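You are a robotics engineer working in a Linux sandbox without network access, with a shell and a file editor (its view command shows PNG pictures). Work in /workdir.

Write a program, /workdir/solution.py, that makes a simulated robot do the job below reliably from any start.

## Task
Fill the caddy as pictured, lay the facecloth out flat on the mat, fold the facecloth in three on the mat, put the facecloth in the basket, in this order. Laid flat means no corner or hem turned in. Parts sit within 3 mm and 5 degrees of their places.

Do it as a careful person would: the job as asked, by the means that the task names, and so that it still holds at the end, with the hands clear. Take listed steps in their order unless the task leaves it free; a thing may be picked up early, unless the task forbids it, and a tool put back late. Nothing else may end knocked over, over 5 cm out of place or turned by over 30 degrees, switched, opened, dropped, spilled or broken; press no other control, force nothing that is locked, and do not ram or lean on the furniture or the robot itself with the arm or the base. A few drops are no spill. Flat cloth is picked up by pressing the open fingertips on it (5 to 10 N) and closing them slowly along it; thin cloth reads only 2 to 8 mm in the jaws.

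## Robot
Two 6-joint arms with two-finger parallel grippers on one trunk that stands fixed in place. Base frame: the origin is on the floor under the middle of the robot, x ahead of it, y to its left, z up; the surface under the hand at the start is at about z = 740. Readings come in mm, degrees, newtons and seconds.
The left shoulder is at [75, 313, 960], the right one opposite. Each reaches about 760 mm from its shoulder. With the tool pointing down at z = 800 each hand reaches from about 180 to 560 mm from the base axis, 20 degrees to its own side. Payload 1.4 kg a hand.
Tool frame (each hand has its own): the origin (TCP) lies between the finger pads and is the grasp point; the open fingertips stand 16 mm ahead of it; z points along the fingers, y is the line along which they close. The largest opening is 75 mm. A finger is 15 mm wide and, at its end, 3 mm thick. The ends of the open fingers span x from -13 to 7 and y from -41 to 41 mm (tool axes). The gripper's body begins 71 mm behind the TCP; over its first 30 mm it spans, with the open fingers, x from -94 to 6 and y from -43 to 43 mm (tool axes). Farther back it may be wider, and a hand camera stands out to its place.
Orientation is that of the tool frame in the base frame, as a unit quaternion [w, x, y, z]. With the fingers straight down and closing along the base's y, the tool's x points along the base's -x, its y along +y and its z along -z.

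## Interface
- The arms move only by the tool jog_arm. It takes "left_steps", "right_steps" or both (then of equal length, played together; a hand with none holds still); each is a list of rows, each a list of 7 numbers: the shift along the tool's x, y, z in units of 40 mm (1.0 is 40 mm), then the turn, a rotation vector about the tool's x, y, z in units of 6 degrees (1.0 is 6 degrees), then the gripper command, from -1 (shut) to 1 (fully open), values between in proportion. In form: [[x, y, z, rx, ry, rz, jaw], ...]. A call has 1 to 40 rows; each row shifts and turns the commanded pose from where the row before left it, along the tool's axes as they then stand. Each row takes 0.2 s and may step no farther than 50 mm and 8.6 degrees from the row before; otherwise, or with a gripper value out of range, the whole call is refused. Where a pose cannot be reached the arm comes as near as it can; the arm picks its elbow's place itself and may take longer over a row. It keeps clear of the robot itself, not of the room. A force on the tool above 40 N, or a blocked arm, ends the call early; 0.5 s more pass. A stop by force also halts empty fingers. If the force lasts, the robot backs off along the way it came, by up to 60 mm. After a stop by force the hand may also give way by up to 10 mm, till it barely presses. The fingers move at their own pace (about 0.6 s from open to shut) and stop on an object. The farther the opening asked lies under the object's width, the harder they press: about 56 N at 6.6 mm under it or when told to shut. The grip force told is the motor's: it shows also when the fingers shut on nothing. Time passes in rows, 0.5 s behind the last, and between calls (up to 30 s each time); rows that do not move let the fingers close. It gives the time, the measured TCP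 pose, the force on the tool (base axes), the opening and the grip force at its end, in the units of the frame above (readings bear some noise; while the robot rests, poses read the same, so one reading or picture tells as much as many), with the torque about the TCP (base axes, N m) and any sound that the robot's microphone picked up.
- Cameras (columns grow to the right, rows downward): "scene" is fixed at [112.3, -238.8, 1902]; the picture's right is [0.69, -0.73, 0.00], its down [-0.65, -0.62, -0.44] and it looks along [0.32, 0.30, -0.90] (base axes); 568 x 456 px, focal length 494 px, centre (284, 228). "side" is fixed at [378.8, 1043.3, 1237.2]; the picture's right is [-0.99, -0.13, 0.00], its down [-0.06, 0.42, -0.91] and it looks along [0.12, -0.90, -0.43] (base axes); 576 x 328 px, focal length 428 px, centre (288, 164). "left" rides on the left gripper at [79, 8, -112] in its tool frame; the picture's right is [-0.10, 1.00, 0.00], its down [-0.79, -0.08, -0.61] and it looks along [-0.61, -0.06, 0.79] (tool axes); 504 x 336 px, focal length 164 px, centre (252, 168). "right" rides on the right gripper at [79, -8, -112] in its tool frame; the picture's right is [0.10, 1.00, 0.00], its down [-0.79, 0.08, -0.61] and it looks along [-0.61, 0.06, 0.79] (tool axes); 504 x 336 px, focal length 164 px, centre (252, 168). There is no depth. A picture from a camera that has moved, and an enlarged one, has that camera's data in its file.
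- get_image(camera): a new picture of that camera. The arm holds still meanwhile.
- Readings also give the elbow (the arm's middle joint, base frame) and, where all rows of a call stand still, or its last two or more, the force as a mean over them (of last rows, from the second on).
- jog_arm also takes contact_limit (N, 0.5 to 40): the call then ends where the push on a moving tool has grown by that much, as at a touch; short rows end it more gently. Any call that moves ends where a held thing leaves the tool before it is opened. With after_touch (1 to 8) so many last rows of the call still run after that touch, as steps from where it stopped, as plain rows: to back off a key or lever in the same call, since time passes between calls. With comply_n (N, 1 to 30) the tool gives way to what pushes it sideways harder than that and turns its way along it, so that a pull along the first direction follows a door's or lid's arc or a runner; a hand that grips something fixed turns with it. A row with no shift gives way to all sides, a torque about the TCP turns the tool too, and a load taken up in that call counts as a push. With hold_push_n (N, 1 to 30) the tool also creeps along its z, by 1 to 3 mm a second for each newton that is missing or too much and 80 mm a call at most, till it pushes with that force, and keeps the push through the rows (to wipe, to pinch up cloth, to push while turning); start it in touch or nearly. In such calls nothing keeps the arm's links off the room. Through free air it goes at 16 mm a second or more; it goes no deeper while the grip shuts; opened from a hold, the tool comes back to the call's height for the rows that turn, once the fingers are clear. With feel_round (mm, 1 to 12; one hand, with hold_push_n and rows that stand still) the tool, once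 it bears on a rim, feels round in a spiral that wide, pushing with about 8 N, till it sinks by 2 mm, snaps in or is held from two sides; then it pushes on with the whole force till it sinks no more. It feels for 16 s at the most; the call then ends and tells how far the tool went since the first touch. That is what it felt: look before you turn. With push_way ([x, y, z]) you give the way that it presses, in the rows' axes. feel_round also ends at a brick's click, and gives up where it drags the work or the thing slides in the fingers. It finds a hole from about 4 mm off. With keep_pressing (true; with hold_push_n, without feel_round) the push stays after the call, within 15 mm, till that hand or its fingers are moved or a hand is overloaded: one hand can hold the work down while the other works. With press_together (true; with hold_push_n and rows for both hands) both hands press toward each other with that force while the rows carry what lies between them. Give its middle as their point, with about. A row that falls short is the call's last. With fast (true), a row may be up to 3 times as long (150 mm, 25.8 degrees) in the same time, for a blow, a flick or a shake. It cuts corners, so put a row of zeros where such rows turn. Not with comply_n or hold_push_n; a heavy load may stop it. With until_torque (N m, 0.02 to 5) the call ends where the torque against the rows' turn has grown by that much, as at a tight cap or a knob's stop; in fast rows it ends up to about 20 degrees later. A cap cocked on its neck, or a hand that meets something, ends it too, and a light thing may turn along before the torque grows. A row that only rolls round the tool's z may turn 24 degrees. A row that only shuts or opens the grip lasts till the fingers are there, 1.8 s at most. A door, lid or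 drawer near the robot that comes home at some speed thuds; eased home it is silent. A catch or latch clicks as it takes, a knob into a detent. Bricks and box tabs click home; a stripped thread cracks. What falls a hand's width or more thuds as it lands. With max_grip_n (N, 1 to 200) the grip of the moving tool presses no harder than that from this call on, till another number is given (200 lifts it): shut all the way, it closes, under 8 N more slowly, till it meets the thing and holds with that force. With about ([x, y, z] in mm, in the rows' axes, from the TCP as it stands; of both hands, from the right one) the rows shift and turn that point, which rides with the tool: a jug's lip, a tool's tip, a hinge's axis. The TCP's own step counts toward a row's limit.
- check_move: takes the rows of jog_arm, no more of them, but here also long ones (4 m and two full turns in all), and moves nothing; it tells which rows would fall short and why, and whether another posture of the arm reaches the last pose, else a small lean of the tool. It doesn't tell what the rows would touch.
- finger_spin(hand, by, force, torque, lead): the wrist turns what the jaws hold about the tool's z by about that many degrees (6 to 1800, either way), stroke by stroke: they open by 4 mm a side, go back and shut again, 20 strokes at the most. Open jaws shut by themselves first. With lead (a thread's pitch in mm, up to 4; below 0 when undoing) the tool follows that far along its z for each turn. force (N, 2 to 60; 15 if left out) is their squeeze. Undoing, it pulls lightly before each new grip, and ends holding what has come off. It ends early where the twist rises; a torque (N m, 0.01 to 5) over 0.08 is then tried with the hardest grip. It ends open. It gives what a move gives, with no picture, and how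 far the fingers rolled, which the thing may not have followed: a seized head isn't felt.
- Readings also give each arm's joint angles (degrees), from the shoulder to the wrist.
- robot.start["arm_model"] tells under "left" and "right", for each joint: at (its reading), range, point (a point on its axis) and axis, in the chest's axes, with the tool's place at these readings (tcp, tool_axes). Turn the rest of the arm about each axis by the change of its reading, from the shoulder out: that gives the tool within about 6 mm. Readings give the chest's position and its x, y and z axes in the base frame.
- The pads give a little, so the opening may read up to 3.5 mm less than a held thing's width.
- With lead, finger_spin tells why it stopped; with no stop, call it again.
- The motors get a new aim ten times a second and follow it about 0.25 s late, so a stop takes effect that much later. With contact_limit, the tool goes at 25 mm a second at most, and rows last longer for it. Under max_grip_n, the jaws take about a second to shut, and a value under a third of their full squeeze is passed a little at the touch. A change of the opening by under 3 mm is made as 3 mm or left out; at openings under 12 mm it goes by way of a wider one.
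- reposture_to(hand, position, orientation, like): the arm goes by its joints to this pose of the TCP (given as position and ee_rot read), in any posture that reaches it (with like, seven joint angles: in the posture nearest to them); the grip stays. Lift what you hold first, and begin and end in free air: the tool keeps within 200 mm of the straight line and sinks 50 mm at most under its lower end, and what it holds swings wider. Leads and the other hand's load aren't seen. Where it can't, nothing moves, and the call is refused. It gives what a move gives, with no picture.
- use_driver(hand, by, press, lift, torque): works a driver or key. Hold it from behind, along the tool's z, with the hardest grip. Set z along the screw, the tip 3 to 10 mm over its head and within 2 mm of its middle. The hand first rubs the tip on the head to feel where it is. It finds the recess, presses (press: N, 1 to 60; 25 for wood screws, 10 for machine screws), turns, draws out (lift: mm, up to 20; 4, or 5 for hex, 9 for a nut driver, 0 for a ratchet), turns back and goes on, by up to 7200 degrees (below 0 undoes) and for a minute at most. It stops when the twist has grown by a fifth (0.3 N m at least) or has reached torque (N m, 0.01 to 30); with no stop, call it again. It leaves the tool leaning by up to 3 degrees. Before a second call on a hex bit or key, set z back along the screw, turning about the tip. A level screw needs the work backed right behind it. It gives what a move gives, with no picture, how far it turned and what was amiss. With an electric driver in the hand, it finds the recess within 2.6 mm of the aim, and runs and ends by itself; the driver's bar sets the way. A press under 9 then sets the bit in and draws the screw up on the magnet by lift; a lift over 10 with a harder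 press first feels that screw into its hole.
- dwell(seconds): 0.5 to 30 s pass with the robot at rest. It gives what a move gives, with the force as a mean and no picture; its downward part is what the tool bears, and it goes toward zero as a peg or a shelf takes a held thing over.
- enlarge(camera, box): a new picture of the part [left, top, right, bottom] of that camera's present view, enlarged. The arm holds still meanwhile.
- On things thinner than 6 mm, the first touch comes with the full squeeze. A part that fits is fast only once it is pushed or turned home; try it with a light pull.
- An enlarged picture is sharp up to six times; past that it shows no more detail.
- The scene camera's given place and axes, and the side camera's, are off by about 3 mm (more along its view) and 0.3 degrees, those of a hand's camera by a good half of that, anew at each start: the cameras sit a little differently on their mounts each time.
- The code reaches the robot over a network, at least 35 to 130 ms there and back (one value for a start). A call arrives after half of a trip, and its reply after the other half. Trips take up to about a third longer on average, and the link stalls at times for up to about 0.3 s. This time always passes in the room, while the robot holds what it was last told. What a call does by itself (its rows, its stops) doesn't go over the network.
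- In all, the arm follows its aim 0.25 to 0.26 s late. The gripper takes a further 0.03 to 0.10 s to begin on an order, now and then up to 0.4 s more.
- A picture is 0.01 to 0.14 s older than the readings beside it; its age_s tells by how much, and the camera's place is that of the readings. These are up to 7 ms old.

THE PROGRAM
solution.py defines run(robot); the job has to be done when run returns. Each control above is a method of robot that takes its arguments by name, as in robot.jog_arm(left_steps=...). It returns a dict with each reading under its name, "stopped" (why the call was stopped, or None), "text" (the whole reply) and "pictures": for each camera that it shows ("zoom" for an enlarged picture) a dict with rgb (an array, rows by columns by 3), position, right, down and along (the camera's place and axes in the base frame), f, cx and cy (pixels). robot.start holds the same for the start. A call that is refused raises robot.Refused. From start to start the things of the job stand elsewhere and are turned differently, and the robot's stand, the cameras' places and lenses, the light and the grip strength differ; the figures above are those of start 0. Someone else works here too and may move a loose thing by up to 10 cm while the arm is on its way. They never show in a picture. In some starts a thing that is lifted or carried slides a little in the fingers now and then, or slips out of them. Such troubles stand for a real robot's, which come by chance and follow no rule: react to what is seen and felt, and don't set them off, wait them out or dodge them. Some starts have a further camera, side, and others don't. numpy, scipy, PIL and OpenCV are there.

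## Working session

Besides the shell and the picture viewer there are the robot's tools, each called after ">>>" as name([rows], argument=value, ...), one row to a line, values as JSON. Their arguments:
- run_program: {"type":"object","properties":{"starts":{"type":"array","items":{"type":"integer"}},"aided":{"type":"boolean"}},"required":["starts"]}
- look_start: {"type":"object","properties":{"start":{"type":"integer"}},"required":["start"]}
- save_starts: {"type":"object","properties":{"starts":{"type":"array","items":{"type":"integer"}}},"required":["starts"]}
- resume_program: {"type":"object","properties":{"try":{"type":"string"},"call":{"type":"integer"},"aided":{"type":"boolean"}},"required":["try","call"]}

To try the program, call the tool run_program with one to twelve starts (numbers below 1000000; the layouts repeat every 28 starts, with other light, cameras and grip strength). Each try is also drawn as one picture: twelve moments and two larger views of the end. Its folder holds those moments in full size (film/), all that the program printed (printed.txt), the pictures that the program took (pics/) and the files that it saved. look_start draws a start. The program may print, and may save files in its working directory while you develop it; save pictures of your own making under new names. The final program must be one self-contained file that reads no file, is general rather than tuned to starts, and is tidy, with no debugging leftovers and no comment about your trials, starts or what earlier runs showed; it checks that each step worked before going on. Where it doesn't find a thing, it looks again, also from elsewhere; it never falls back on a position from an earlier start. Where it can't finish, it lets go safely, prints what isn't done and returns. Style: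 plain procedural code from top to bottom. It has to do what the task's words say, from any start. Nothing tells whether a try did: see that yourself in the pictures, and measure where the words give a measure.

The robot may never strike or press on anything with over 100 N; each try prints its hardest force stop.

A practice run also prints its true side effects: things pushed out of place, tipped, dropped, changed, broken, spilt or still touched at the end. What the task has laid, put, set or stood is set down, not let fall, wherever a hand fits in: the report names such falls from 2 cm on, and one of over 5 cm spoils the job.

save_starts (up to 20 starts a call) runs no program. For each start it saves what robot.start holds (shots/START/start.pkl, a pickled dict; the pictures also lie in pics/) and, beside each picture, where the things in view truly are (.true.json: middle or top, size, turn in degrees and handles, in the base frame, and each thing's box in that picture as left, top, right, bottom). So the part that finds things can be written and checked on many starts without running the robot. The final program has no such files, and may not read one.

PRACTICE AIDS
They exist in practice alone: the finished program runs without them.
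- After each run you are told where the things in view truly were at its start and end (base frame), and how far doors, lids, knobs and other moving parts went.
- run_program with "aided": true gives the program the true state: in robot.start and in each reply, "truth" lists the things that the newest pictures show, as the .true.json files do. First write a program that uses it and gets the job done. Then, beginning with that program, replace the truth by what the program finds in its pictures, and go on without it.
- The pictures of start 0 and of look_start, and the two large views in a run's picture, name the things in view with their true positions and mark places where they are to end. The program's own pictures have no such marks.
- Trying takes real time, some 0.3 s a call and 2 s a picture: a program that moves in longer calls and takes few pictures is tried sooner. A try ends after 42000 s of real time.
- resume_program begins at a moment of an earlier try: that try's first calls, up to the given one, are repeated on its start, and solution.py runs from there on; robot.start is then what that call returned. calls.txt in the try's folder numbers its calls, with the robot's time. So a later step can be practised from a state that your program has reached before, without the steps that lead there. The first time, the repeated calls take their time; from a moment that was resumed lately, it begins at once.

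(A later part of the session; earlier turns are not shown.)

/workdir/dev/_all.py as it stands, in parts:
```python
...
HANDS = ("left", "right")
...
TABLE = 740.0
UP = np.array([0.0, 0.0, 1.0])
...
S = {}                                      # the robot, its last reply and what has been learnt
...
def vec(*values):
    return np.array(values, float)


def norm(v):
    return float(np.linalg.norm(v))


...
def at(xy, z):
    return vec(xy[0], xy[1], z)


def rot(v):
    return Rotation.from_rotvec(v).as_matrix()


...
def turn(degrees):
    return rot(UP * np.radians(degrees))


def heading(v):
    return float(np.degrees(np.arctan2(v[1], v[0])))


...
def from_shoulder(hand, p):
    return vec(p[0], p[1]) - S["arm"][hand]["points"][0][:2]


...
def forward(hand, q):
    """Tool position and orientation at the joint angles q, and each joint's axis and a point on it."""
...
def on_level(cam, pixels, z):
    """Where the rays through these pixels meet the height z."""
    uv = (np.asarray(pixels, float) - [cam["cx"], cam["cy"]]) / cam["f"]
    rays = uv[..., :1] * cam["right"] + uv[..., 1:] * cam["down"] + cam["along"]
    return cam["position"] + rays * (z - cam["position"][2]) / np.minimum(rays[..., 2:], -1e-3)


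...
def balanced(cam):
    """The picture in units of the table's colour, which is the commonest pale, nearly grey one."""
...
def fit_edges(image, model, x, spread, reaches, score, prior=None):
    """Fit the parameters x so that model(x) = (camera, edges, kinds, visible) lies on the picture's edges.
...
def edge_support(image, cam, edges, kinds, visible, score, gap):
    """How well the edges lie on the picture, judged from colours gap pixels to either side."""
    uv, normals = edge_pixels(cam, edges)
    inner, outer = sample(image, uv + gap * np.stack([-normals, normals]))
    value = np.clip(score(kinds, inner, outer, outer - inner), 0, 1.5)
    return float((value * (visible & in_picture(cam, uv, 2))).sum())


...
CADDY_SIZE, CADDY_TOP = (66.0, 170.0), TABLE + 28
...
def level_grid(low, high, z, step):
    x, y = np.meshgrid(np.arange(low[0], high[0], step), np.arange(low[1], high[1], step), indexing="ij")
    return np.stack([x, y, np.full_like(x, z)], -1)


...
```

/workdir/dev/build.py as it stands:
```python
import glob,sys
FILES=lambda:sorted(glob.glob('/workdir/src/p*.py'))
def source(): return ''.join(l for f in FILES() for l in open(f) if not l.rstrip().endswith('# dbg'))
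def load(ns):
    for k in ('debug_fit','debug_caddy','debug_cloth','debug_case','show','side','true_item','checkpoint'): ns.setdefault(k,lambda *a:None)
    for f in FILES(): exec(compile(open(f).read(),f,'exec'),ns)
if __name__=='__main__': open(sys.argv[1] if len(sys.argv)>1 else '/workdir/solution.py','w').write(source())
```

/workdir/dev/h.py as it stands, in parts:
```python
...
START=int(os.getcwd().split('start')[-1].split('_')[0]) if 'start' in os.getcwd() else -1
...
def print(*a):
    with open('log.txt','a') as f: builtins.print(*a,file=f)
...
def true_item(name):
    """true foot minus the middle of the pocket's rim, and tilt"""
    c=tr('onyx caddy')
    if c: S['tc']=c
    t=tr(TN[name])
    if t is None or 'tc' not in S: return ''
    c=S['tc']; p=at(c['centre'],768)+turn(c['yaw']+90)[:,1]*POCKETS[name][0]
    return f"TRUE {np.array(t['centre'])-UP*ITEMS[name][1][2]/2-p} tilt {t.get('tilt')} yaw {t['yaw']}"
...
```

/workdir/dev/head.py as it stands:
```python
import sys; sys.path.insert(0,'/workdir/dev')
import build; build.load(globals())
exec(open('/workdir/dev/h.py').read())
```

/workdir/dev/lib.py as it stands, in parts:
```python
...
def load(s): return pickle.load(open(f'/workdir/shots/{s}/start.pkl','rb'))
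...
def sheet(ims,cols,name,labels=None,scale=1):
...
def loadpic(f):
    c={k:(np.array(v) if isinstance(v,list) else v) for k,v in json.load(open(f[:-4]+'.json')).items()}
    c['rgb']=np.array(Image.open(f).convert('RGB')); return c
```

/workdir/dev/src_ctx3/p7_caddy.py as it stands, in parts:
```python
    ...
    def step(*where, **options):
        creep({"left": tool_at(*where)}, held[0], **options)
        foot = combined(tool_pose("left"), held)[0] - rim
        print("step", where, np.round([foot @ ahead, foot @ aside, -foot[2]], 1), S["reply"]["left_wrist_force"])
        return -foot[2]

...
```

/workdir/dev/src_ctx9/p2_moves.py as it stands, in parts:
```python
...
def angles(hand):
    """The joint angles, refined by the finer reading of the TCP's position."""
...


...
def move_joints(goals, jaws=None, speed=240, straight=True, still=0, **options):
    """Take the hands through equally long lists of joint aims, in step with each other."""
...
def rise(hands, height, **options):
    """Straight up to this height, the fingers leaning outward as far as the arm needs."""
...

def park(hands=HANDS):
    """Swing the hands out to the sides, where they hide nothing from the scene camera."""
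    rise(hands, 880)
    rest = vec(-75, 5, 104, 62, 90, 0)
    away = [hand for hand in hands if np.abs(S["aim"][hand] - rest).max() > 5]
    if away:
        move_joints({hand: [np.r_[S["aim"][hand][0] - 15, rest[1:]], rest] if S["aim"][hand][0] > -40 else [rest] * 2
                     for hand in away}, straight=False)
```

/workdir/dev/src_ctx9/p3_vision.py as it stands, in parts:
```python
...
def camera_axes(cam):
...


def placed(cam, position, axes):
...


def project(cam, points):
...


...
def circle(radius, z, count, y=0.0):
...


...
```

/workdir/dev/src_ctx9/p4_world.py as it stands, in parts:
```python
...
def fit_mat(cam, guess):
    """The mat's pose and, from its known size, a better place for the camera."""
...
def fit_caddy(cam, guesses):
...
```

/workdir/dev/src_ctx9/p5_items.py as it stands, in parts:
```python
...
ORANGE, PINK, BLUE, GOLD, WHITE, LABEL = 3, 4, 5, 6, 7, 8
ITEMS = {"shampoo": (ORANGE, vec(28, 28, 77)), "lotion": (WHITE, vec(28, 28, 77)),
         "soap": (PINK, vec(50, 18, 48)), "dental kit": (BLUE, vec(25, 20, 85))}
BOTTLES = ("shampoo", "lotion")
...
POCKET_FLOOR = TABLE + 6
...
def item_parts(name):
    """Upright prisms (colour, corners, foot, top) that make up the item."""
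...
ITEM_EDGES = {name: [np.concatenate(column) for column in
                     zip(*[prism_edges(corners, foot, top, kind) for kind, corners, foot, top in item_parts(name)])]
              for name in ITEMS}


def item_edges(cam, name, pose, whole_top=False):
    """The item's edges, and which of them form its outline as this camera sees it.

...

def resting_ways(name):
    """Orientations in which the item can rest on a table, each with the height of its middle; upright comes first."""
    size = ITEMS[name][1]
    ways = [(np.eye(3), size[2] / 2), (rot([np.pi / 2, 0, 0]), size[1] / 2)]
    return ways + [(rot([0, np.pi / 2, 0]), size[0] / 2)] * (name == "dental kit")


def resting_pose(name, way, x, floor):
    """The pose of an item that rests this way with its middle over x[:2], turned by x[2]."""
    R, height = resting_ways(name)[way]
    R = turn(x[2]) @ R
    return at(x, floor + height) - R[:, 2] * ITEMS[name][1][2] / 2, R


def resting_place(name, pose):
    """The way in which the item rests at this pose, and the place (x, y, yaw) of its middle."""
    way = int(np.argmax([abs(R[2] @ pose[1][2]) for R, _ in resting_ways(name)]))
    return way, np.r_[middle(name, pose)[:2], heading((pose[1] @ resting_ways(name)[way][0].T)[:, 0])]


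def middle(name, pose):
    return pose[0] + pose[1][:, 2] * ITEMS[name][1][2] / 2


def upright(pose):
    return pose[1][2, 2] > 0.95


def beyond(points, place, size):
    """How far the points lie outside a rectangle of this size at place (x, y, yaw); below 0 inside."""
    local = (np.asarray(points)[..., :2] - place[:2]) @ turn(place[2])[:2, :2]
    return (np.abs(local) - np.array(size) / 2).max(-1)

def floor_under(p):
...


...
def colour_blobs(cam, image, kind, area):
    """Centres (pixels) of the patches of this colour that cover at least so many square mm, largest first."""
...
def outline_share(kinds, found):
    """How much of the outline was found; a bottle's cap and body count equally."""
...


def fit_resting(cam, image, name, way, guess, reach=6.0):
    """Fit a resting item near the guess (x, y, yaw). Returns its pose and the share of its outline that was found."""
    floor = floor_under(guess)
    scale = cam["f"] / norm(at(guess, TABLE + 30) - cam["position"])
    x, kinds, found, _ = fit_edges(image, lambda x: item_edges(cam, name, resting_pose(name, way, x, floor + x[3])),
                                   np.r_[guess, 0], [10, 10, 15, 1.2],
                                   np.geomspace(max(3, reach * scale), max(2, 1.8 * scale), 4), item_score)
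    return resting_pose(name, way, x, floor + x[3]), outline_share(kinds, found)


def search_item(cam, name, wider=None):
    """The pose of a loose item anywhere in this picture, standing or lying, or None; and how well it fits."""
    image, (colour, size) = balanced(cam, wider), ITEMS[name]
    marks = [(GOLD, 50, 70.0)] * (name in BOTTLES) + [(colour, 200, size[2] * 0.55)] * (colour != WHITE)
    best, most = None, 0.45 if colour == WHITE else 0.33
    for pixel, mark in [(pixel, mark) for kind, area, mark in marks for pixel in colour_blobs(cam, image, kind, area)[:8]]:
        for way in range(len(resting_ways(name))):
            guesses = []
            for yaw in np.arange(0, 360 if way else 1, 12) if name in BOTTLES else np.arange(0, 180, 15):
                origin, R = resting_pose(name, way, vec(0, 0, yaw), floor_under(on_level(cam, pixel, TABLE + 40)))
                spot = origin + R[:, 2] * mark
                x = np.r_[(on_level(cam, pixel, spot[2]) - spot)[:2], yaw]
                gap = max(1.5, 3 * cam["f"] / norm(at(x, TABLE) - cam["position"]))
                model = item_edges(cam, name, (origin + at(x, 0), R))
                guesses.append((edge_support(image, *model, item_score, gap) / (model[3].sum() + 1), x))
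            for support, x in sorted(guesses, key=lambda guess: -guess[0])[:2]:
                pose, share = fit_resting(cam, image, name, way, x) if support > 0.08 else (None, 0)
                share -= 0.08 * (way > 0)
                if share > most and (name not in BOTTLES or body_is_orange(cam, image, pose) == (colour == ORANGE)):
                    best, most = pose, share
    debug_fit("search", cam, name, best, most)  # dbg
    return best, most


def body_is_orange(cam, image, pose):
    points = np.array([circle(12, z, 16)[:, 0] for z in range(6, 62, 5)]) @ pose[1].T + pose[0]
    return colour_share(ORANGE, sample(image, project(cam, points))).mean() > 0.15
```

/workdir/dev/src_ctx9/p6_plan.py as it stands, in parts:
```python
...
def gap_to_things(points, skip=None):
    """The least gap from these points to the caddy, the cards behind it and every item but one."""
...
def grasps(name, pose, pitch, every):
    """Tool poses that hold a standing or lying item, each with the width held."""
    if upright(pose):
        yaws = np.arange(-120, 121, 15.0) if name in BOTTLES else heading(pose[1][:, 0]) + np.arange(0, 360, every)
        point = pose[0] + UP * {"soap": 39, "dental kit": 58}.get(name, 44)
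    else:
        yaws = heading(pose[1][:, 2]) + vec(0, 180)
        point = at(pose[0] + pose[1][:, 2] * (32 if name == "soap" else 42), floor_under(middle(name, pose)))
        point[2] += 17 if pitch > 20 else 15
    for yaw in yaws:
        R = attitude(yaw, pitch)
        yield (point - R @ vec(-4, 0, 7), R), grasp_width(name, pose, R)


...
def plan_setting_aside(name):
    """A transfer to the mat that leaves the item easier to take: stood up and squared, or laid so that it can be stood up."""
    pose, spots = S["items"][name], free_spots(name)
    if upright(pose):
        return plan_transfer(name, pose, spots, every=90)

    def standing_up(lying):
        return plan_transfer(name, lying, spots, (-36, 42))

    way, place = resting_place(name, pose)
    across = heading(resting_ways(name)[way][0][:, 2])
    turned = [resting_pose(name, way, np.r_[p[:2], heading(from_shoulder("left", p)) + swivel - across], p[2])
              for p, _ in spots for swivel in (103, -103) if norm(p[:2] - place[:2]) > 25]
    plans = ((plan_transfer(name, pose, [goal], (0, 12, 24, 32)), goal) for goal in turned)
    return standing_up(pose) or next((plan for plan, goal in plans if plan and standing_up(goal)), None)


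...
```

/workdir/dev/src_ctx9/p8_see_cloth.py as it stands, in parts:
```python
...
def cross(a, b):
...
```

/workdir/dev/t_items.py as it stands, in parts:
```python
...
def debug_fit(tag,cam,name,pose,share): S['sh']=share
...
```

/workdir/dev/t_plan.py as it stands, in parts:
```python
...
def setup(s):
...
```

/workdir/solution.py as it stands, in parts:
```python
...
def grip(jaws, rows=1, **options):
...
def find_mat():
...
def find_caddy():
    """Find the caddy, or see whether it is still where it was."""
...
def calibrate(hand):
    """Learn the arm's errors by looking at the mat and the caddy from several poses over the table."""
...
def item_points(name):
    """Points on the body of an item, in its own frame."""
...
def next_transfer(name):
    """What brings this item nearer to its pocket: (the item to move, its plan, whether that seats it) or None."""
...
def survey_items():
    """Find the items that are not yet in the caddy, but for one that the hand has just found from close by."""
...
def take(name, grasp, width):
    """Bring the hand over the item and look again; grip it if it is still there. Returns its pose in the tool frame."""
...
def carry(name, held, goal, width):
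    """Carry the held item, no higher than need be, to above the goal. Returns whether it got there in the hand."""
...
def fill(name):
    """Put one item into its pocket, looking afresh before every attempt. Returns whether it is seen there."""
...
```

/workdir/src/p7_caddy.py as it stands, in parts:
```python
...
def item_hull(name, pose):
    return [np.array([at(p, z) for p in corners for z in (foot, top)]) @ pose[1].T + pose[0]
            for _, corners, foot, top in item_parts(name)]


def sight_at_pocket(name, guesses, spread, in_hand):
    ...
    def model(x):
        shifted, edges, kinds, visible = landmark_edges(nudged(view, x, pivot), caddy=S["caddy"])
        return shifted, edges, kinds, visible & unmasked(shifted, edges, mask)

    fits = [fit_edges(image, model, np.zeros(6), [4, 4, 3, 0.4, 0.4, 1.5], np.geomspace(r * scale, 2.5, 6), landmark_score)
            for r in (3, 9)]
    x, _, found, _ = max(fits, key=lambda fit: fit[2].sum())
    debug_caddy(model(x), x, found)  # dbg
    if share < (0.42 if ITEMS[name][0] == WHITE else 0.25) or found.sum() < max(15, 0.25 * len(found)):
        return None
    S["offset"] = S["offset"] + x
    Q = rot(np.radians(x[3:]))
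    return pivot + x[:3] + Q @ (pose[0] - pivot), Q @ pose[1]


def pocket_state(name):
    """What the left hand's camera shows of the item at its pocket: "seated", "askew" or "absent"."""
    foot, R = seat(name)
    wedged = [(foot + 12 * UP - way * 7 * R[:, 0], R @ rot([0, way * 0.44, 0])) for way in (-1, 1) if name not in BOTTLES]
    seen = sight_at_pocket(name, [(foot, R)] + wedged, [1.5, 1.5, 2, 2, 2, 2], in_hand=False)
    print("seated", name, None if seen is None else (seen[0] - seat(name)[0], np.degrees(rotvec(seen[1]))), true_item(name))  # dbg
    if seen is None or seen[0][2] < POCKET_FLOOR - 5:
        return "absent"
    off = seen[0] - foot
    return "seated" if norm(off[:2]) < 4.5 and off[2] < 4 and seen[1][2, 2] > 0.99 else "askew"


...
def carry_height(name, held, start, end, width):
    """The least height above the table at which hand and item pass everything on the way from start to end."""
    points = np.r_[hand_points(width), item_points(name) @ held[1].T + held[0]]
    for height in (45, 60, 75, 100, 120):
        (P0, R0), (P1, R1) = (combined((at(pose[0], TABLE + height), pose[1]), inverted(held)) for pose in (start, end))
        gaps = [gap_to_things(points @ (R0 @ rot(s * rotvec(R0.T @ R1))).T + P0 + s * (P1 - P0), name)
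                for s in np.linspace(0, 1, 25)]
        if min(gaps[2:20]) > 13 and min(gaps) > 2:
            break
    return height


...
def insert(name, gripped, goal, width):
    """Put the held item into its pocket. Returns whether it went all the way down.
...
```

```bash
cd /workdir; python3 - <<'EOF'
import re
def sub(f,a,b):
    s=open(f).read(); assert s.count(a)==1,(f,a,s.count(a)); open(f,'w').write(s.replace(a,b))
p2,p5,p6,p7='src/p2_moves.py','src/p5_items.py','src/p6_plan.py','src/p7_caddy.py'
# rest pose
sub(p2,'''def park(hands=HANDS):
    """Swing the hands out to the sides, where they hide nothing from the scene camera."""
    rise(hands, 880)
    rest = vec(-75, 5, 104, 62, 90, 0)
    away = [hand for hand in hands if np.abs(S["aim"][hand] - rest).max() > 5]
    if away:
        move_joints({hand: [np.r_[S["aim"][hand][0] - 15, rest[1:]], rest] if S["aim"][hand][0] > -40 else [rest] * 2
                     for hand in away}, straight=False)
''','''def hidden_share(hand, q):
    """How much of the table the arm hides from the scene camera at these joint angles."""
    eye = S["start"]["pictures"]["scene"]["position"]
    P, _, _, joints = forward(hand, q)
    arm = np.linspace(joints[1:4], [*joints[2:4], P], 6).reshape(-1, 1, 3) - eye
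    rays = level_grid((280, -520), (700, 500), TABLE, 40).reshape(-1, 3) - eye
    gaps = np.linalg.norm(np.cross(arm, rays), axis=-1) / np.linalg.norm(rays, axis=-1)
    return float((gaps.min(0) < 55).mean())


def park(hands=HANDS):
    """Swing the hands out to the sides, or farther back if they would hide the table from the scene camera."""
    rise(hands, 880)
    aside, back = vec(-75, 5, 104, 62, 90, 0), vec(-115, 45, 60, 68, 90, 0)
    ways = {}
    for hand in hands:
        aim, rest = S["aim"][hand], back if hidden_share(hand, aside) > hidden_share(hand, back) + 0.03 else aside
        if np.abs(aim - rest).max() > 5:
            ways[hand] = [np.r_[aim[0] - 15, aside[1:]] if aim[0] > -40 else rest, rest]
    if ways:
        move_joints(ways, straight=False)
''')
# pocket check
sub(p7,'''or found.sum() < max(15, 0.25 * len(found)):''','''or in_hand and found.sum() < max(15, 0.25 * len(found)):''')
sub(p7,'seen[0][2] < POCKET_FLOOR - 5:','seen[0][2] < POCKET_FLOOR - 7:')
sub(p7,'''    return [np.array([at(p, z) for p in corners for z in (foot, top)]) @ pose[1].T + pose[0]
            for _, corners, foot, top in item_parts(name)]
''','''    return [corners @ pose[1].T + pose[0] for corners in ITEM_CORNERS[name]]
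''')
sub(p7,'''    for height in (45, 60, 75, 100, 120):
''','''    for height in (45, 60, 75, 100, 120)[int(floor_under(start[0]) == CADDY_TOP):]:
''')
# leaning
sub(p5,'''              for name in ITEMS}

''','''              for name in ITEMS}
ITEM_CORNERS = {name: [np.array([at(p, z) for p in corners for z in (foot, top)]) for _, corners, foot, top in item_parts(name)]
                for name in ITEMS}

''')
s=open(p5).read()
a=s.index('def resting_ways'); b=s.index('def middle(')
s=s[:a]+'''def resting_ways(name):
    """Orientations in which the item can rest on a table; upright comes first."""
    return [np.eye(3), rot([np.pi / 2, 0, 0])] + [rot([0, np.pi / 2, 0])] * (name == "dental kit")


def resting_pose(name, way, place, floor):
    """The pose of an item that rests this way at a place: its middle's x and y, its yaw and, if it leans, its slope."""
    R = resting_ways(name)[way]
    R = turn(place[2]) @ rot(np.radians(place[3]) * np.cross(R[:, 2], UP)) @ R
    lowest = min((corners @ R[2]).min() for corners in ITEM_CORNERS[name])
    return at(place[:2] - R[:2, 2] * ITEMS[name][1][2] / 2, floor - lowest), R


def resting_place(name, pose):
    """The way in which the item rests at this pose, and its place."""
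    if upright(pose):
        return 0, np.r_[middle(name, pose)[:2], heading(pose[1][:, 0]), 0]
    way = 1 + int(np.argmax([abs(R[2] @ pose[1][2]) for R in resting_ways(name)[1:]]))
    yaw = heading(pose[1][:, 2]) - heading(resting_ways(name)[way][:, 2])
    return way, np.r_[middle(name, pose)[:2], yaw, np.degrees(np.arcsin(pose[1][2, 2])) if leaning(pose) else 0]


'''+s[b:]
s=s.replace('''    return pose[1][2, 2] > 0.95

''','''    return pose[1][2, 2] > 0.95


def leaning(pose):
    return 0.1 < abs(pose[1][2, 2]) < 0.95

''')
a=s.index('def fit_resting'); b=s.index('def body_is_orange')
s=s[:a]+'''def fit_resting(cam, image, name, way, guess, reach=6.0):
    """Fit a resting item near a guessed place. Returns its pose and the share of its outline that was found."""
    floor = floor_under(guess)
    scale = cam["f"] / norm(at(guess, TABLE + 30) - cam["position"])
    x, kinds, found, _ = fit_edges(image, lambda x: item_edges(cam, name, resting_pose(name, way, x, floor + x[4])),
                                   np.r_[guess, 0], [10, 10, 15, 10 if guess[3] else 0.001, 1.2],
                                   np.geomspace(max(3, reach * scale), max(2, 1.8 * scale), 4), item_score)
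    return resting_pose(name, way, x, floor + x[4]), outline_share(kinds, found)


def likely_places(cam, image, name, way, slope, pixel, mark):
    """Places for an item that rests this way and shows at this pixel the point of its axis so far above its foot."""
    floor = floor_under(on_level(cam, pixel, TABLE + 40))
    guesses = []
    for yaw in np.arange(0, 360 if way else 1, 12) if name in BOTTLES else np.arange(0, 180, 15):
        origin, R = resting_pose(name, way, vec(0, 0, yaw, slope), TABLE if slope else floor)
        spot = origin + R[:, 2] * mark
        place = np.r_[(on_level(cam, pixel, spot[2]) - spot)[:2], yaw, slope]
        pose = origin + at(place, 0), R
        if not slope or propped(name, pose, 14):
            model = item_edges(cam, name, pose)
            gap = max(1.5, 3 * cam["f"] / norm(at(place, TABLE) - cam["position"]))
            guesses.append((edge_support(image, *model, item_score, gap) / (model[3].sum() + 1), place))
    return [place for support, place in sorted(guesses, key=lambda guess: -guess[0])[:2] if support > 0.08]


def propped(name, pose, tolerance):
    """Whether an item at this pose leans on the caddy or on another item."""
    return leaning(pose) and abs(gap_to_things(ITEM_EDGES[name][0][::5, 0] @ pose[1].T + pose[0], name)) < tolerance


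def search_item(cam, name, wider=None):
    """The pose of a loose item anywhere in this picture, standing, lying or leaning, or None; and how well it fits."""
    image, (colour, size) = balanced(cam, wider), ITEMS[name]
    marks = [(GOLD, 50, 70.0)] * (name in BOTTLES) + [(colour, 200, size[2] * 0.55)] * (colour != WHITE)
    marks = [(pixel, mark) for kind, area, mark in marks for pixel in colour_blobs(cam, image, kind, area)[:8]]
    best, most = None, 0.45 if colour == WHITE else 0.33
    for slope, (pixel, mark), way in product((0, 28, -28, 52, -52), marks, range(len(resting_ways(name)))):
        if slope and (way == 0 or most > 0.8):
            continue
        for place in likely_places(cam, image, name, way, slope, pixel, mark):
            pose, share = fit_resting(cam, image, name, way, place)
            share -= 0.08 * (way > 0) + 0.05 * (slope != 0)
            if share > most and (not slope or propped(name, pose, 7)) \\
                    and (name not in BOTTLES or body_is_orange(cam, image, pose) == (colour == ORANGE)):
                best, most = pose, share
    debug_fit("search", cam, name, best, most)  # dbg
    return best, most


'''+s[b:]
open(p5,'w').write(s)
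sub(p6,'''    """Tool poses that hold a standing or lying item, each with the width held."""
''','''    """Tool poses that hold a standing, lying or leaning item, each with the width held."""
''')
sub(p6,'''        point = pose[0] + UP * {"soap": 39, "dental kit": 58}.get(name, 44)
    else:
        yaws = heading(pose[1][:, 2]) + vec(0, 180)
        point = at(pose[0] + pose[1][:, 2] * (32 if name == "soap" else 42), floor_under(middle(name, pose)))
        point[2] += 17 if pitch > 20 else 15
    for yaw in yaws:
''','''        points = [pose[0] + UP * {"soap": 39, "dental kit": 58}.get(name, 44)]
    else:
        yaws = heading(pose[1][:, 2]) + vec(0, 180)
        lengths = (32 if name == "soap" else 42) + (vec(0, 8, -12) if leaning(pose) else vec(0))
        points = pose[0] + lengths[:, None] * pose[1][:, 2]
        points[:, 2] = np.maximum(points[:, 2], floor_under(middle(name, pose)) + (17 if pitch > 20 else 15))
    for point, yaw in product(points, yaws):
''')
sub(p6,'''    across = heading(resting_ways(name)[way][0][:, 2])
    turned = [resting_pose(name, way, np.r_[p[:2], heading(from_shoulder("left", p)) + swivel - across], p[2])''','''    across = heading(resting_ways(name)[way][:, 2])
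    turned = [resting_pose(name, way, np.r_[p[:2], heading(from_shoulder("left", p)) + swivel - across, 0], p[2])''')
EOF
grep -n "resting_pose\|resting_ways\|resting_place" src/*.py dev/*.py | grep -v "final_v\|_all.py\|base0"; cat dev/t_items.py | head -40; ls runs/030_start1021/pics/*.png | xargs -n1 basename | head -50 | tr '\n' ' '; grep -v jog_arm runs/030_start1021/calls.txt | sed -n 12,32p | tr '\n' ';'
```

```text
src/p5_items.py:86:def resting_ways(name):
src/p5_items.py:91:def resting_pose(name, way, place, floor):
src/p5_items.py:93:    R = resting_ways(name)[way]
src/p5_items.py:99:def resting_place(name, pose):
src/p5_items.py:103:    way = 1 + int(np.argmax([abs(R[2] @ pose[1][2]) for R in resting_ways(name)[1:]]))
src/p5_items.py:104:    yaw = heading(pose[1][:, 2]) - heading(resting_ways(name)[way][:, 2])
src/p5_items.py:156:    x, kinds, found, _ = fit_edges(image, lambda x: item_edges(cam, name, resting_pose(name, way, x, floor + x[4])),
src/p5_items.py:159:    return resting_pose(name, way, x, floor + x[4]), outline_share(kinds, found)
src/p5_items.py:167:        origin, R = resting_pose(name, way, vec(0, 0, yaw, slope), TABLE if slope else floor)
src/p5_items.py:189:    for slope, (pixel, mark), way in product((0, 28, -28, 52, -52), marks, range(len(resting_ways(name)))):
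src/p6_plan.py:135:    way, place = resting_place(name, pose)
src/p6_plan.py:136:    across = heading(resting_ways(name)[way][:, 2])
src/p6_plan.py:137:    turned = [resting_pose(name, way, np.r_[p[:2], heading(from_shoulder("left", p)) + swivel - across, 0], p[2])
src/p7_caddy.py:37:    seen, share = fit_resting(cam, balanced(cam, S["wide view"]), name, *resting_place(name, pose), 9)
dev/t_plan.py:26:            p=S['items'][n][0]; S['items'][n]=resting_pose(n,1,np.r_[p[:2],rng.uniform(0,360)],TABLE)
dev/t_sight.py:14:        (p0,s0),(p1,s1)=[fit_resting(cam,balanced(cam,x),n,*resting_place(n,D['items'][n]),9) for x in (None,w)]
dev/t_sight.py:17:            p,s=search_item(cam,n,w); print(f[14:],n,round(s0,2),round(s1,2),'search',p and resting_place(n,p),round(s,2))
dev/t_stand.py:10:            pose=resting_pose(n,int(rng.integers(1,len(resting_ways(n)))),np.r_[p,rng.uniform(0,360)],TABLE)
dev/t_stand2.py:10:            pose=resting_pose(n,int(rng.integers(1,len(resting_ways(n)))),np.r_[p,rng.uniform(0,360)],TABLE)
import sys; sys.path.insert(0,'/workdir/dev')
from t_cal import *
import time
TN={'shampoo':'orange shampoo bottle','lotion':'white lotion bottle','soap':'pink soap pack','dental kit':'blue dental kit'}
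def debug_fit(tag,cam,name,pose,share): S['sh']=share
import t_cal; t_cal.debug_fit=debug_fit
if __name__=='__main__':
  ims=[]
  for s in (1,2,4,6,8,9,11,14,26,27):
    D=pickle.load(open(f'runs/007_start{s}/cal.pkl','rb')); T=truth(s)
    g=guess_mat(D['scene']); x,cam=fit_mat(D['z_mat'],g); S['mat']=x; S['caddy']=x+[80,300,0]
    off=x[:2]-T['mat_top']['top'][:2]
    c=placed(D['z_items'],cam['position'],camera_axes(cam)); im=cv2.resize(c['rgb'],None,fx=1,fy=1)
    out=[];t=time.time()
    for n in ITEMS:
        p=search_item(c,n); sh=S['sh']; tt=T[TN[n]]
        if p is None: out.append('NONE'); continue
        out.append(f"{middle(n,p)[:2]-tt['centre'][:2]-off} {'' if n in BOTTLES else round(wrap(heading(p[1][:,0])-tt['yaw']-90,180),1)} {'' if upright(p) else 'LYING'} {sh:.2f}")
        _,e,_,v=item_edges(c,n,p); draw(c,e,v,im=im)
    print(s,' | '.join(out),round(time.time()-t,1)); ims.append(im)
  sheet(ims[:6],3,'v/a.png',None,1)
000_left.png 000_right.png 000_scene.png 000_side.png 002_scene.png 003_zoom.png 004_scene.png 005_zoom.png 006_zoom.png 009_left.png 011_left.png 014_left.png 016_left.png 020_right.png 023_right.png 025_right.png 028_right.png 030_zoom.png 031_zoom.png 032_zoom.png 037_left.png 038_zoom.png 051_zoom.png 052_zoom.png 053_zoom.png 055_zoom.png 056_zoom.png 057_zoom.png 058_zoom.png 059_zoom.png 060_zoom.png 061_zoom.png 064_left.png 067_zoom.png 068_zoom.png 069_zoom.png 070_zoom.png 073_left.png 075_zoom.png 079_left.png 080_zoom.png 085_left.png 086_zoom.png 090_zoom.png 091_zoom.png 092_zoom.png 094_left.png 097_zoom.png 101_left.png 102_zoom.png 21 32.0 s get_image;23 34.6 s get_image;25 38.3 s enlarge;26 38.5 s enlarge;27 39.6 s enlarge;30 46.4 s get_image;31 46.6 s enlarge;42 61.8 s enlarge;43 62.0 s enlarge;44 63.3 s enlarge;45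 64.2 s enlarge;46 65.0 s enlarge;47 65.1 s enlarge;48 65.9 s enlarge;49 67.2 s enlarge;50 67.5 s enlarge;51 68.9 s enlarge;53 72.3 s get_image;55 75.8 s enlarge;56 76.5 s enlarge;57 76.8 s enlarge;xargs: basename: terminated by signal 13
```

```bash
cd /workdir; cat > dev/t_lean.py <<'EOF'
import sys; sys.path.insert(0,'/workdir/dev')
from t_plan import *
import builtins
np.set_printoptions(precision=1,suppress=True,linewidth=200)
setup(1021%28); d='runs/030_start1021/pics/'; ims=[]
cam=loadpic(d+'003_zoom.png'); S['mat'],c=fit_mat(cam,S['mat']); fix=lambda k:placed(k,c['position'],camera_axes(c))
S['caddy']=fit_caddy(fix(loadpic(d+'051_zoom.png')),[S['caddy']]); builtins.print(S['mat'],S['caddy'])
sc=loadpic(d+'004_scene.png')
for n in (52,53,55,56,57,58,59,60,61):
    cam=fix(loadpic(d+f'{n:03d}_zoom.png')); im=cam['rgb'].copy(); out=[]
    for name in ITEMS:
        t=time.time(); p,s=search_item(cam,name,sc if cam['f']>2000 else None)
        out.append(f"{name} {p and resting_place(name,p)} {s:.2f} {time.time()-t:.1f}s")
        if p is not None:
            _,e,_,v=item_edges(cam,name,p)
            for q in project(cam,e[v,0]):
                if 0<=q[0]<im.shape[1] and 0<=q[1]<im.shape[0]: im[int(q[1]),int(q[0])]=(0,255,0)
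            if name=='shampoo': out.append(str(middle(name,p)))
    builtins.print(n,round(cam['f']),' | '.join(out)); ims.append(im)
sheet(ims[:6],3,'v/a.png')
EOF
python3 dev/t_lean.py
cat > dev/t_research.py <<'EOF'
# replay saved searches and compare with what was found then
import sys; sys.path.insert(0,'/workdir/dev')
from lib import *
import build,time,builtins; build.load(globals())
from multiprocessing import Pool
np.set_printoptions(precision=0,suppress=True,linewidth=200)
def one(f):
    D=pickle.load(open(f,'rb')); n=D['name']; S.update(caddy=D['caddy'],mat=D['mat'],items=D['items'],seated=D['seated'])
    t=time.time(); p,s=search_item(D['cam'],n); o=D['pose']
    same=(p is None and o is None) or (p is not None and o is not None and norm(middle(n,p)-middle(n,o))<4 and abs(p[1][:,2]@o[1][:,2])>0.98)
    return same,f[5:-11],n,round(D['cam']['f']),o and resting_place(n,o),p and resting_place(n,p),round(s,2),round(time.time()-t,1)
with Pool(8) as P: R=P.map(one,sorted(glob.glob(f'runs/{sys.argv[1]}_*/s*_search.pkl')))
builtins.print(len(R),np.percentile([r[-1] for r in R],[50,90,100]).round(1).tolist())
for r in R:
    if not r[0]: builtins.print(*r[1:])
EOF
OMP_NUM_THREADS=1 timeout 500 python3 dev/t_research.py '02[346]' | head -50
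```

```text
[523.4  14.8   0. ] [603.8 316.2   0.1]
52 1292 shampoo (1, array([550.9, 299.1,  89.5,  30.2])) 0.59 1.5s | [550.9 299.1 771.4] | lotion (0, array([343.2, 240.6,  -0.3,   0. ])) 0.78 0.8s | soap (0, array([472.6, 336.5, 148.9,   0. ])) 0.99 0.1s | dental kit (0, array([482. , 226.6, 158.5,   0. ])) 1.00 0.1s
53 1200 shampoo (1, array([550.8, 298.9,  89.2,  31. ])) 0.57 2.0s | [550.8 298.9 771.7] | lotion (0, array([343.1, 240.5,   0.2,   0. ])) 0.76 1.1s | soap (0, array([472.4, 336.6, 148.9,   0. ])) 0.98 0.1s | dental kit (0, array([481.8, 226.6, 158.9,   0. ])) 0.98 0.1s
55 2976 shampoo (1, array([557.5, 301.9,  92.5,   0. ])) 0.37 1.0s | [557.5 301.9 754. ] | lotion None 0.45 0.6s | soap (0, array([472.8, 336.7, 148.6,   0. ])) 0.92 0.1s | dental kit (0, array([481.9, 226.6, 158.6,   0. ])) 0.95 0.1s
56 3322 shampoo (1, array([550.7, 298.4,  91.1,  30.8])) 0.71 1.2s | [550.7 298.4 771.6] | lotion (1, array([576.1, 332.8,   9.9,   0. ])) 0.48 0.8s | soap (0, array([472.7, 336.7, 148.6,   0. ])) 0.95 0.1s | dental kit (0, array([485.5, 230.9,  82.3,   0. ])) 0.60 0.2s
57 1292 shampoo (1, array([550.9, 299.1,  89.5,  30.4])) 0.63 1.5s | [550.9 299.1 771.4] | lotion (0, array([343.1, 240.6,   0.3,   0. ])) 0.79 0.9s | soap (0, array([472.7, 336.6, 148.5,   0. ])) 0.99 0.1s | dental kit (0, array([481.9, 226.6, 158.5,   0. ])) 1.00 0.1s
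58 2976 shampoo (1, array([550.7, 298.4,  91.2,  30.5])) 0.66 1.4s | [550.7 298.4 771.5] | lotion None 0.45 1.0s | soap (0, array([472.7, 336.7, 148.8,   0. ])) 0.91 0.1s | dental kit (0, array([482. , 226.7, 158.7,   0. ])) 0.95 0.1s
59 3322 shampoo (1, array([550.7, 298.4,  91.1,  30.8])) 0.70 1.7s | [550.7 298.4 771.6] | lotion None 0.45 1.2s | soap (0, array([472.7, 336.7, 148.7,   0. ])) 0.97 0.1s | dental kit (0, array([485.4, 230.7,  82.2,   0. ])) 0.61 0.2s
60 1292 shampoo (1, array([549.4, 296.6,  84.1,  42.1])) 0.71 1.6s | [549.4 296.6 776.2] | lotion (0, array([343.2, 240.6,   1. ,   0. ])) 0.77 1.0s | soap (0, array([472.6, 336.5, 148.4,   0. ])) 1.00 0.1s | dental kit (0, array([481.9, 226.5, 158.6,   0. ])) 0.99 0.1s
61 1200 shampoo (1, array([550.8, 298.7,  90.4,  31. ])) 0.61 1.5s | [550.8 298.7 771.8] | lotion (0, array([343.2, 240.6,  -0.6,   0. ])) 0.78 0.9s | soap (0, array([472.4, 336.6, 148.9,   0. ])) 0.99 0.1s | dental kit (0, array([481.9, 226.6, 159. ,   0. ])) 0.99 0.1s
627 [0.3, 3.6, 9.0]
023_start156/s11 shampoo 950 (1, array([399., 299., 269.,   0.])) (1, array([396., 293., 257., -32.])) 0.48 7.0
023_start157/s12 lotion 1230 (1, array([332., 417., -24.,   0.])) (1, array([331., 416., -24.,  27.])) 0.63 2.8
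024_start162/s01 shampoo 1028 (0, array([531., 320.,  -2.,   0.])) (1, array([542., 332., 137., -54.])) 0.87 5.1
024_start162/s02 shampoo 2395 (0, array([531., 320.,  -0.,   0.])) (1, array([542., 333., 137., -54.])) 0.87 3.7
```

View /workdir/v/a.png

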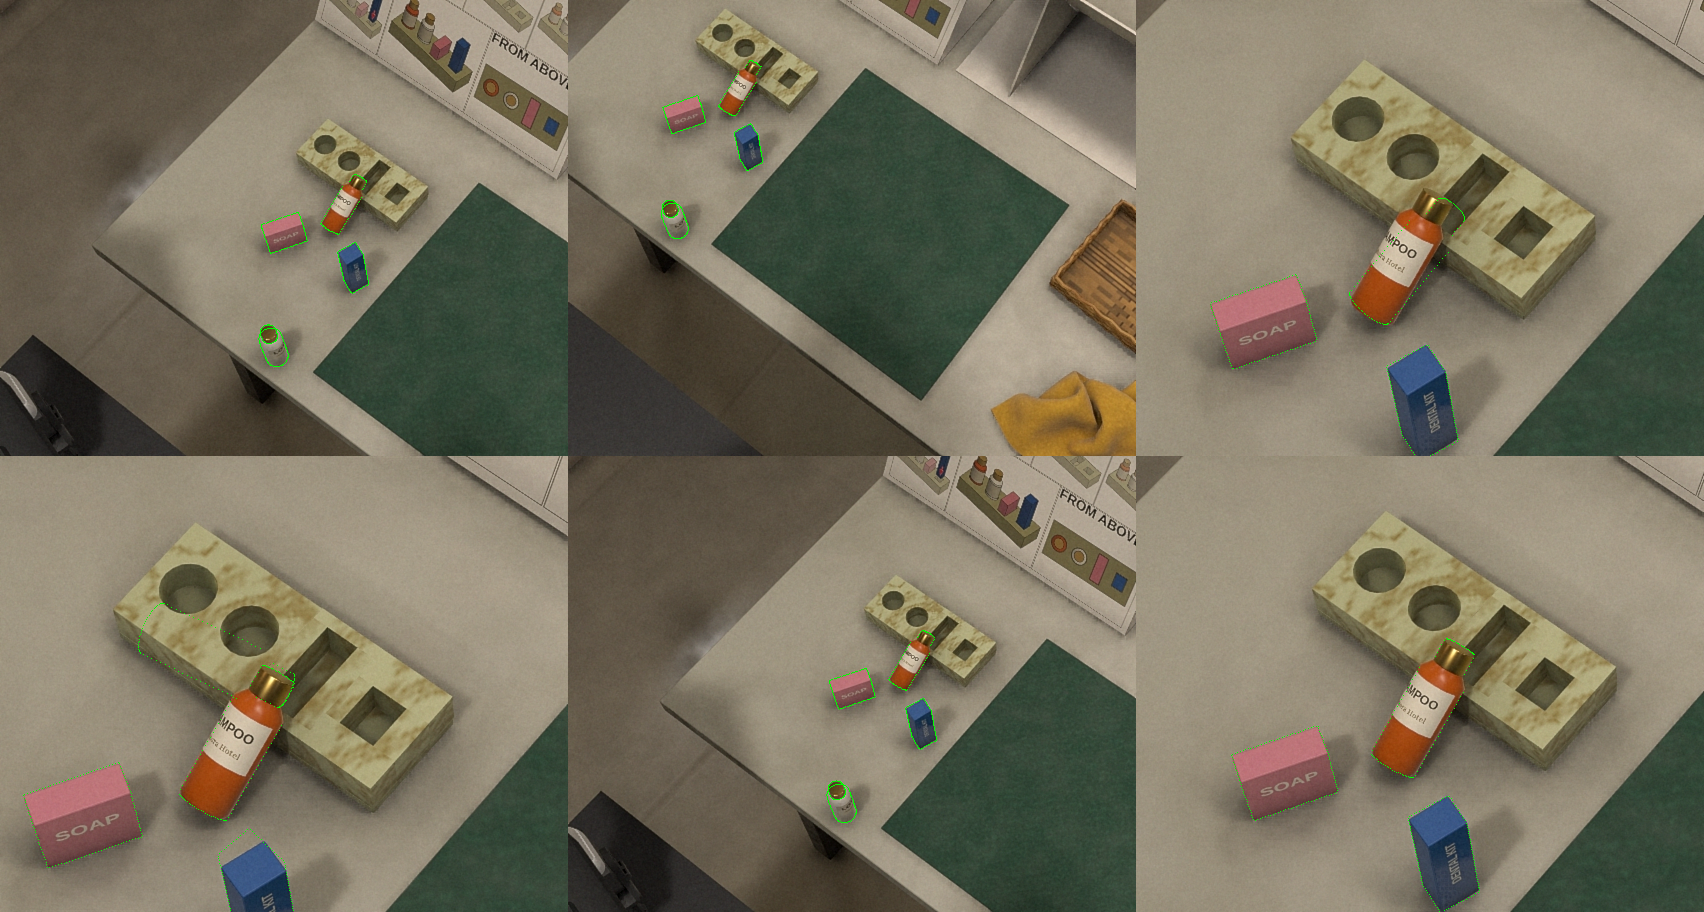

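```bash
cd /workdir; cat > dev/t_one_search.py <<'EOF'
import sys; sys.path.insert(0,'/workdir/dev')
from lib import *
import build,time,builtins; build.load(globals())
np.set_printoptions(precision=0,suppress=True,linewidth=200)
ims=[]
for a in sys.argv[1:]:
    D=pickle.load(open(glob.glob(f'runs/{a}_s*.pkl')[0],'rb')); n=D['name']; S.update(caddy=D['caddy'],mat=D['mat'],items=D['items'],seated=D['seated']); cam=D['cam']
    p,s=search_item(cam,n); im=cv2.resize(cam['rgb'],None,fx=4,fy=4,interpolation=cv2.INTER_CUBIC)
    for pose,col in ((D['pose'],(0,255,0)),(p,(255,0,255))):
        if pose is not None:
            _,e,_,v=item_edges(cam,n,pose)
            for q in project(cam,e[v,0])*4: cv2.circle(im,(int(q[0]),int(q[1])),1,col,-1)
    ref=p or D['pose']; c=project(cam,middle(n,ref))*4; r=int(4*75*cam['f']/norm(middle(n,ref)-cam['position']))
    im=cv2.copyMakeBorder(im,r,r,r,r,0)[int(c[1]):int(c[1])+2*r,int(c[0]):int(c[0])+2*r]; ims.append(cv2.resize(im,(380,380),interpolation=cv2.INTER_AREA))
    builtins.print(a,n,D['pose'] and (resting_place(n,D['pose']),round(fit_resting(cam,balanced(cam),n,*resting_place(n,D['pose']))[1],2)),p and resting_place(n,p),round(s,2),D['caddy'])
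sheet(ims,4,'v/a.png',sys.argv[1:])
EOF
python3 dev/t_one_search.py 023_start156/s11 023_start157/s12 024_start162/s01 024_start162/s02
```

```text
023_start156/s11 shampoo ((1, array([399., 299., 269.,   0.])), 0.51) (1, array([396., 293., 257., -32.])) 0.48 [549. 314.   0.]
023_start157/s12 lotion ((1, array([332., 417., -24.,   0.])), 0.7) (1, array([331., 416., -24.,  27.])) 0.63 [553. 409.  -0.]
024_start162/s01 shampoo ((0, array([531., 320.,  -2.,   0.])), 0.74) (1, array([542., 332., 137., -54.])) 0.87 [604. 263.   0.]
024_start162/s02 shampoo ((0, array([531., 320.,  -0.,   0.])), 0.76) (1, array([542., 333., 137., -54.])) 0.87 [604. 263.   0.]
```

View /workdir/v/a.png

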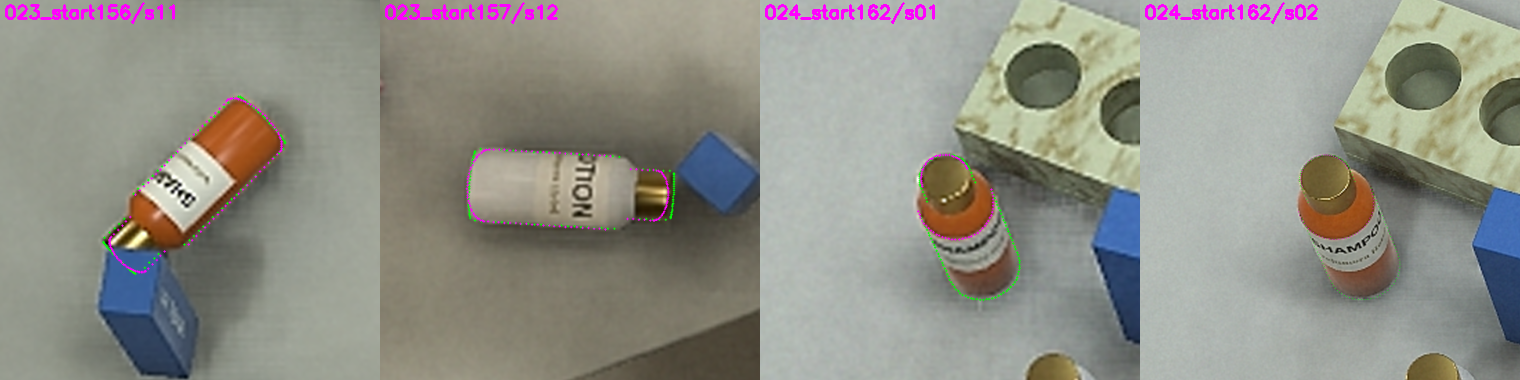

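```bash
cd /workdir; python3 - <<'EOF'
def sub(f,a,b):
    s=open(f).read(); assert s.count(a)==1,(f,a,s.count(a)); open(f,'w').write(s.replace(a,b))
p5='src/p5_items.py'
sub(p5,'''    """Whether an item at this pose leans on the caddy or on another item."""
    return leaning(pose) and abs(gap_to_things(ITEM_EDGES[name][0][::5, 0] @ pose[1].T + pose[0], name)) < tolerance
''','''    """Whether the caddy or another item is right under an item that leans at this pose."""
    points = ITEM_EDGES[name][0][::3, 0] @ pose[1].T + pose[0]
    return leaning(pose) and gap_to_things(points - tolerance * UP, name) < 0 < gap_to_things(points + tolerance * UP, name)
''')
sub(p5,'propped(name, pose, 14)','propped(name, pose, 25)')
sub(p5,'propped(name, pose, 7)','propped(name, pose, 12)')
sub(p5,'''    for slope, (pixel, mark), way in product((0, 28, -28, 52, -52), marks, range(len(resting_ways(name)))):
        if slope and (way == 0 or most > 0.8):
''','''    for slope, (pixel, mark), way in product((0, 28, -28, 52, -52), marks, range(len(resting_ways(name)))):
        if slope and (way == 0 or most > 0.7 and not leaning(best)):
''')
EOF
python3 dev/t_lean.py | cut -c1-110; OMP_NUM_THREADS=1 timeout 550 python3 dev/t_research.py '02[0-9]' | head -50
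```

```text
[523.4  14.8   0. ] [603.8 316.2   0.1]
52 1292 shampoo (1, array([550.9, 299.1,  89.5,  30.2])) 0.59 1.0s | [550.9 299.1 771.4] | lotion (0, array([3
53 1200 shampoo (1, array([550.8, 298.9,  89.2,  31. ])) 0.57 1.7s | [550.8 298.9 771.7] | lotion (0, array([3
55 2976 shampoo (1, array([557.5, 301.9,  92.5,   0. ])) 0.37 0.9s | [557.5 301.9 754. ] | lotion None 0.45 0.
56 3322 shampoo (1, array([550.7, 298.4,  91.1,  30.8])) 0.71 1.1s | [550.7 298.4 771.6] | lotion (1, array([5
57 1292 shampoo (1, array([550.9, 299.1,  89.5,  30.4])) 0.63 1.3s | [550.9 299.1 771.4] | lotion (0, array([3
58 2976 shampoo (1, array([550.7, 298.4,  91.2,  30.5])) 0.66 1.3s | [550.7 298.4 771.5] | lotion None 0.45 1.
59 3322 shampoo (1, array([550.7, 298.4,  91.1,  30.8])) 0.70 1.6s | [550.7 298.4 771.6] | lotion None 0.45 1.
60 1292 shampoo (1, array([549.4, 296.6,  84.1,  42.1])) 0.71 1.3s | [549.4 296.6 776.2] | lotion (0, array([3
61 1200 shampoo (1, array([550.8, 298.7,  90.4,  31. ])) 0.61 1.3s | [550.8 298.7 771.8] | lotion (0, array([3
1052 [0.4, 2.6, 8.4]
028_start271/s13 lotion 368 None (0, array([585., 355.,   0.,   0.])) 0.58 6.1
```

```bash
cd /workdir; cat > dev/r_drop.py <<'EOF'
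normal_job=do_job
def do_job():
    if START==1016: return normal_job()
    if not (find_mat() and find_caddy()): return 'not found'
    calibrate('left'); park()
    rng=np.random.default_rng(START)
    for name in ITEMS:
        find_caddy(); survey_items(); step=next_transfer(name) if S['items'][name] is not None else None
        if step and step[2]:
            grasp,width,goal=step[1]; held=take(name,grasp,width)
            if held is not None:
                for k in range(30):
                    spot=goal[0]+[rng.uniform(-52,-12),rng.uniform(-25,25),0]
                    if gap_to_things(item_points(name)@goal[1].T+at(spot,785),name)>6: break
                carry(name,held,(spot,goal[1]),width); grip({'left':width+8},3); print('DROP',name,spot-goal[0],S['reply']['clock'])
                rise(['left'],880); park(); r=S['robot'].get_image(camera='scene'); S['reply']['truth']=r.get('truth',[]); print('FELL',name,true_item(name))
        t=S['reply']['clock']; ok=fill(name); print('RESULT',name,ok,round(S['reply']['clock']-t),true_item(name))
    return None
EOF
cat dev/head.py dev/r_drop.py > solution.py
```

```text
(no output)
```

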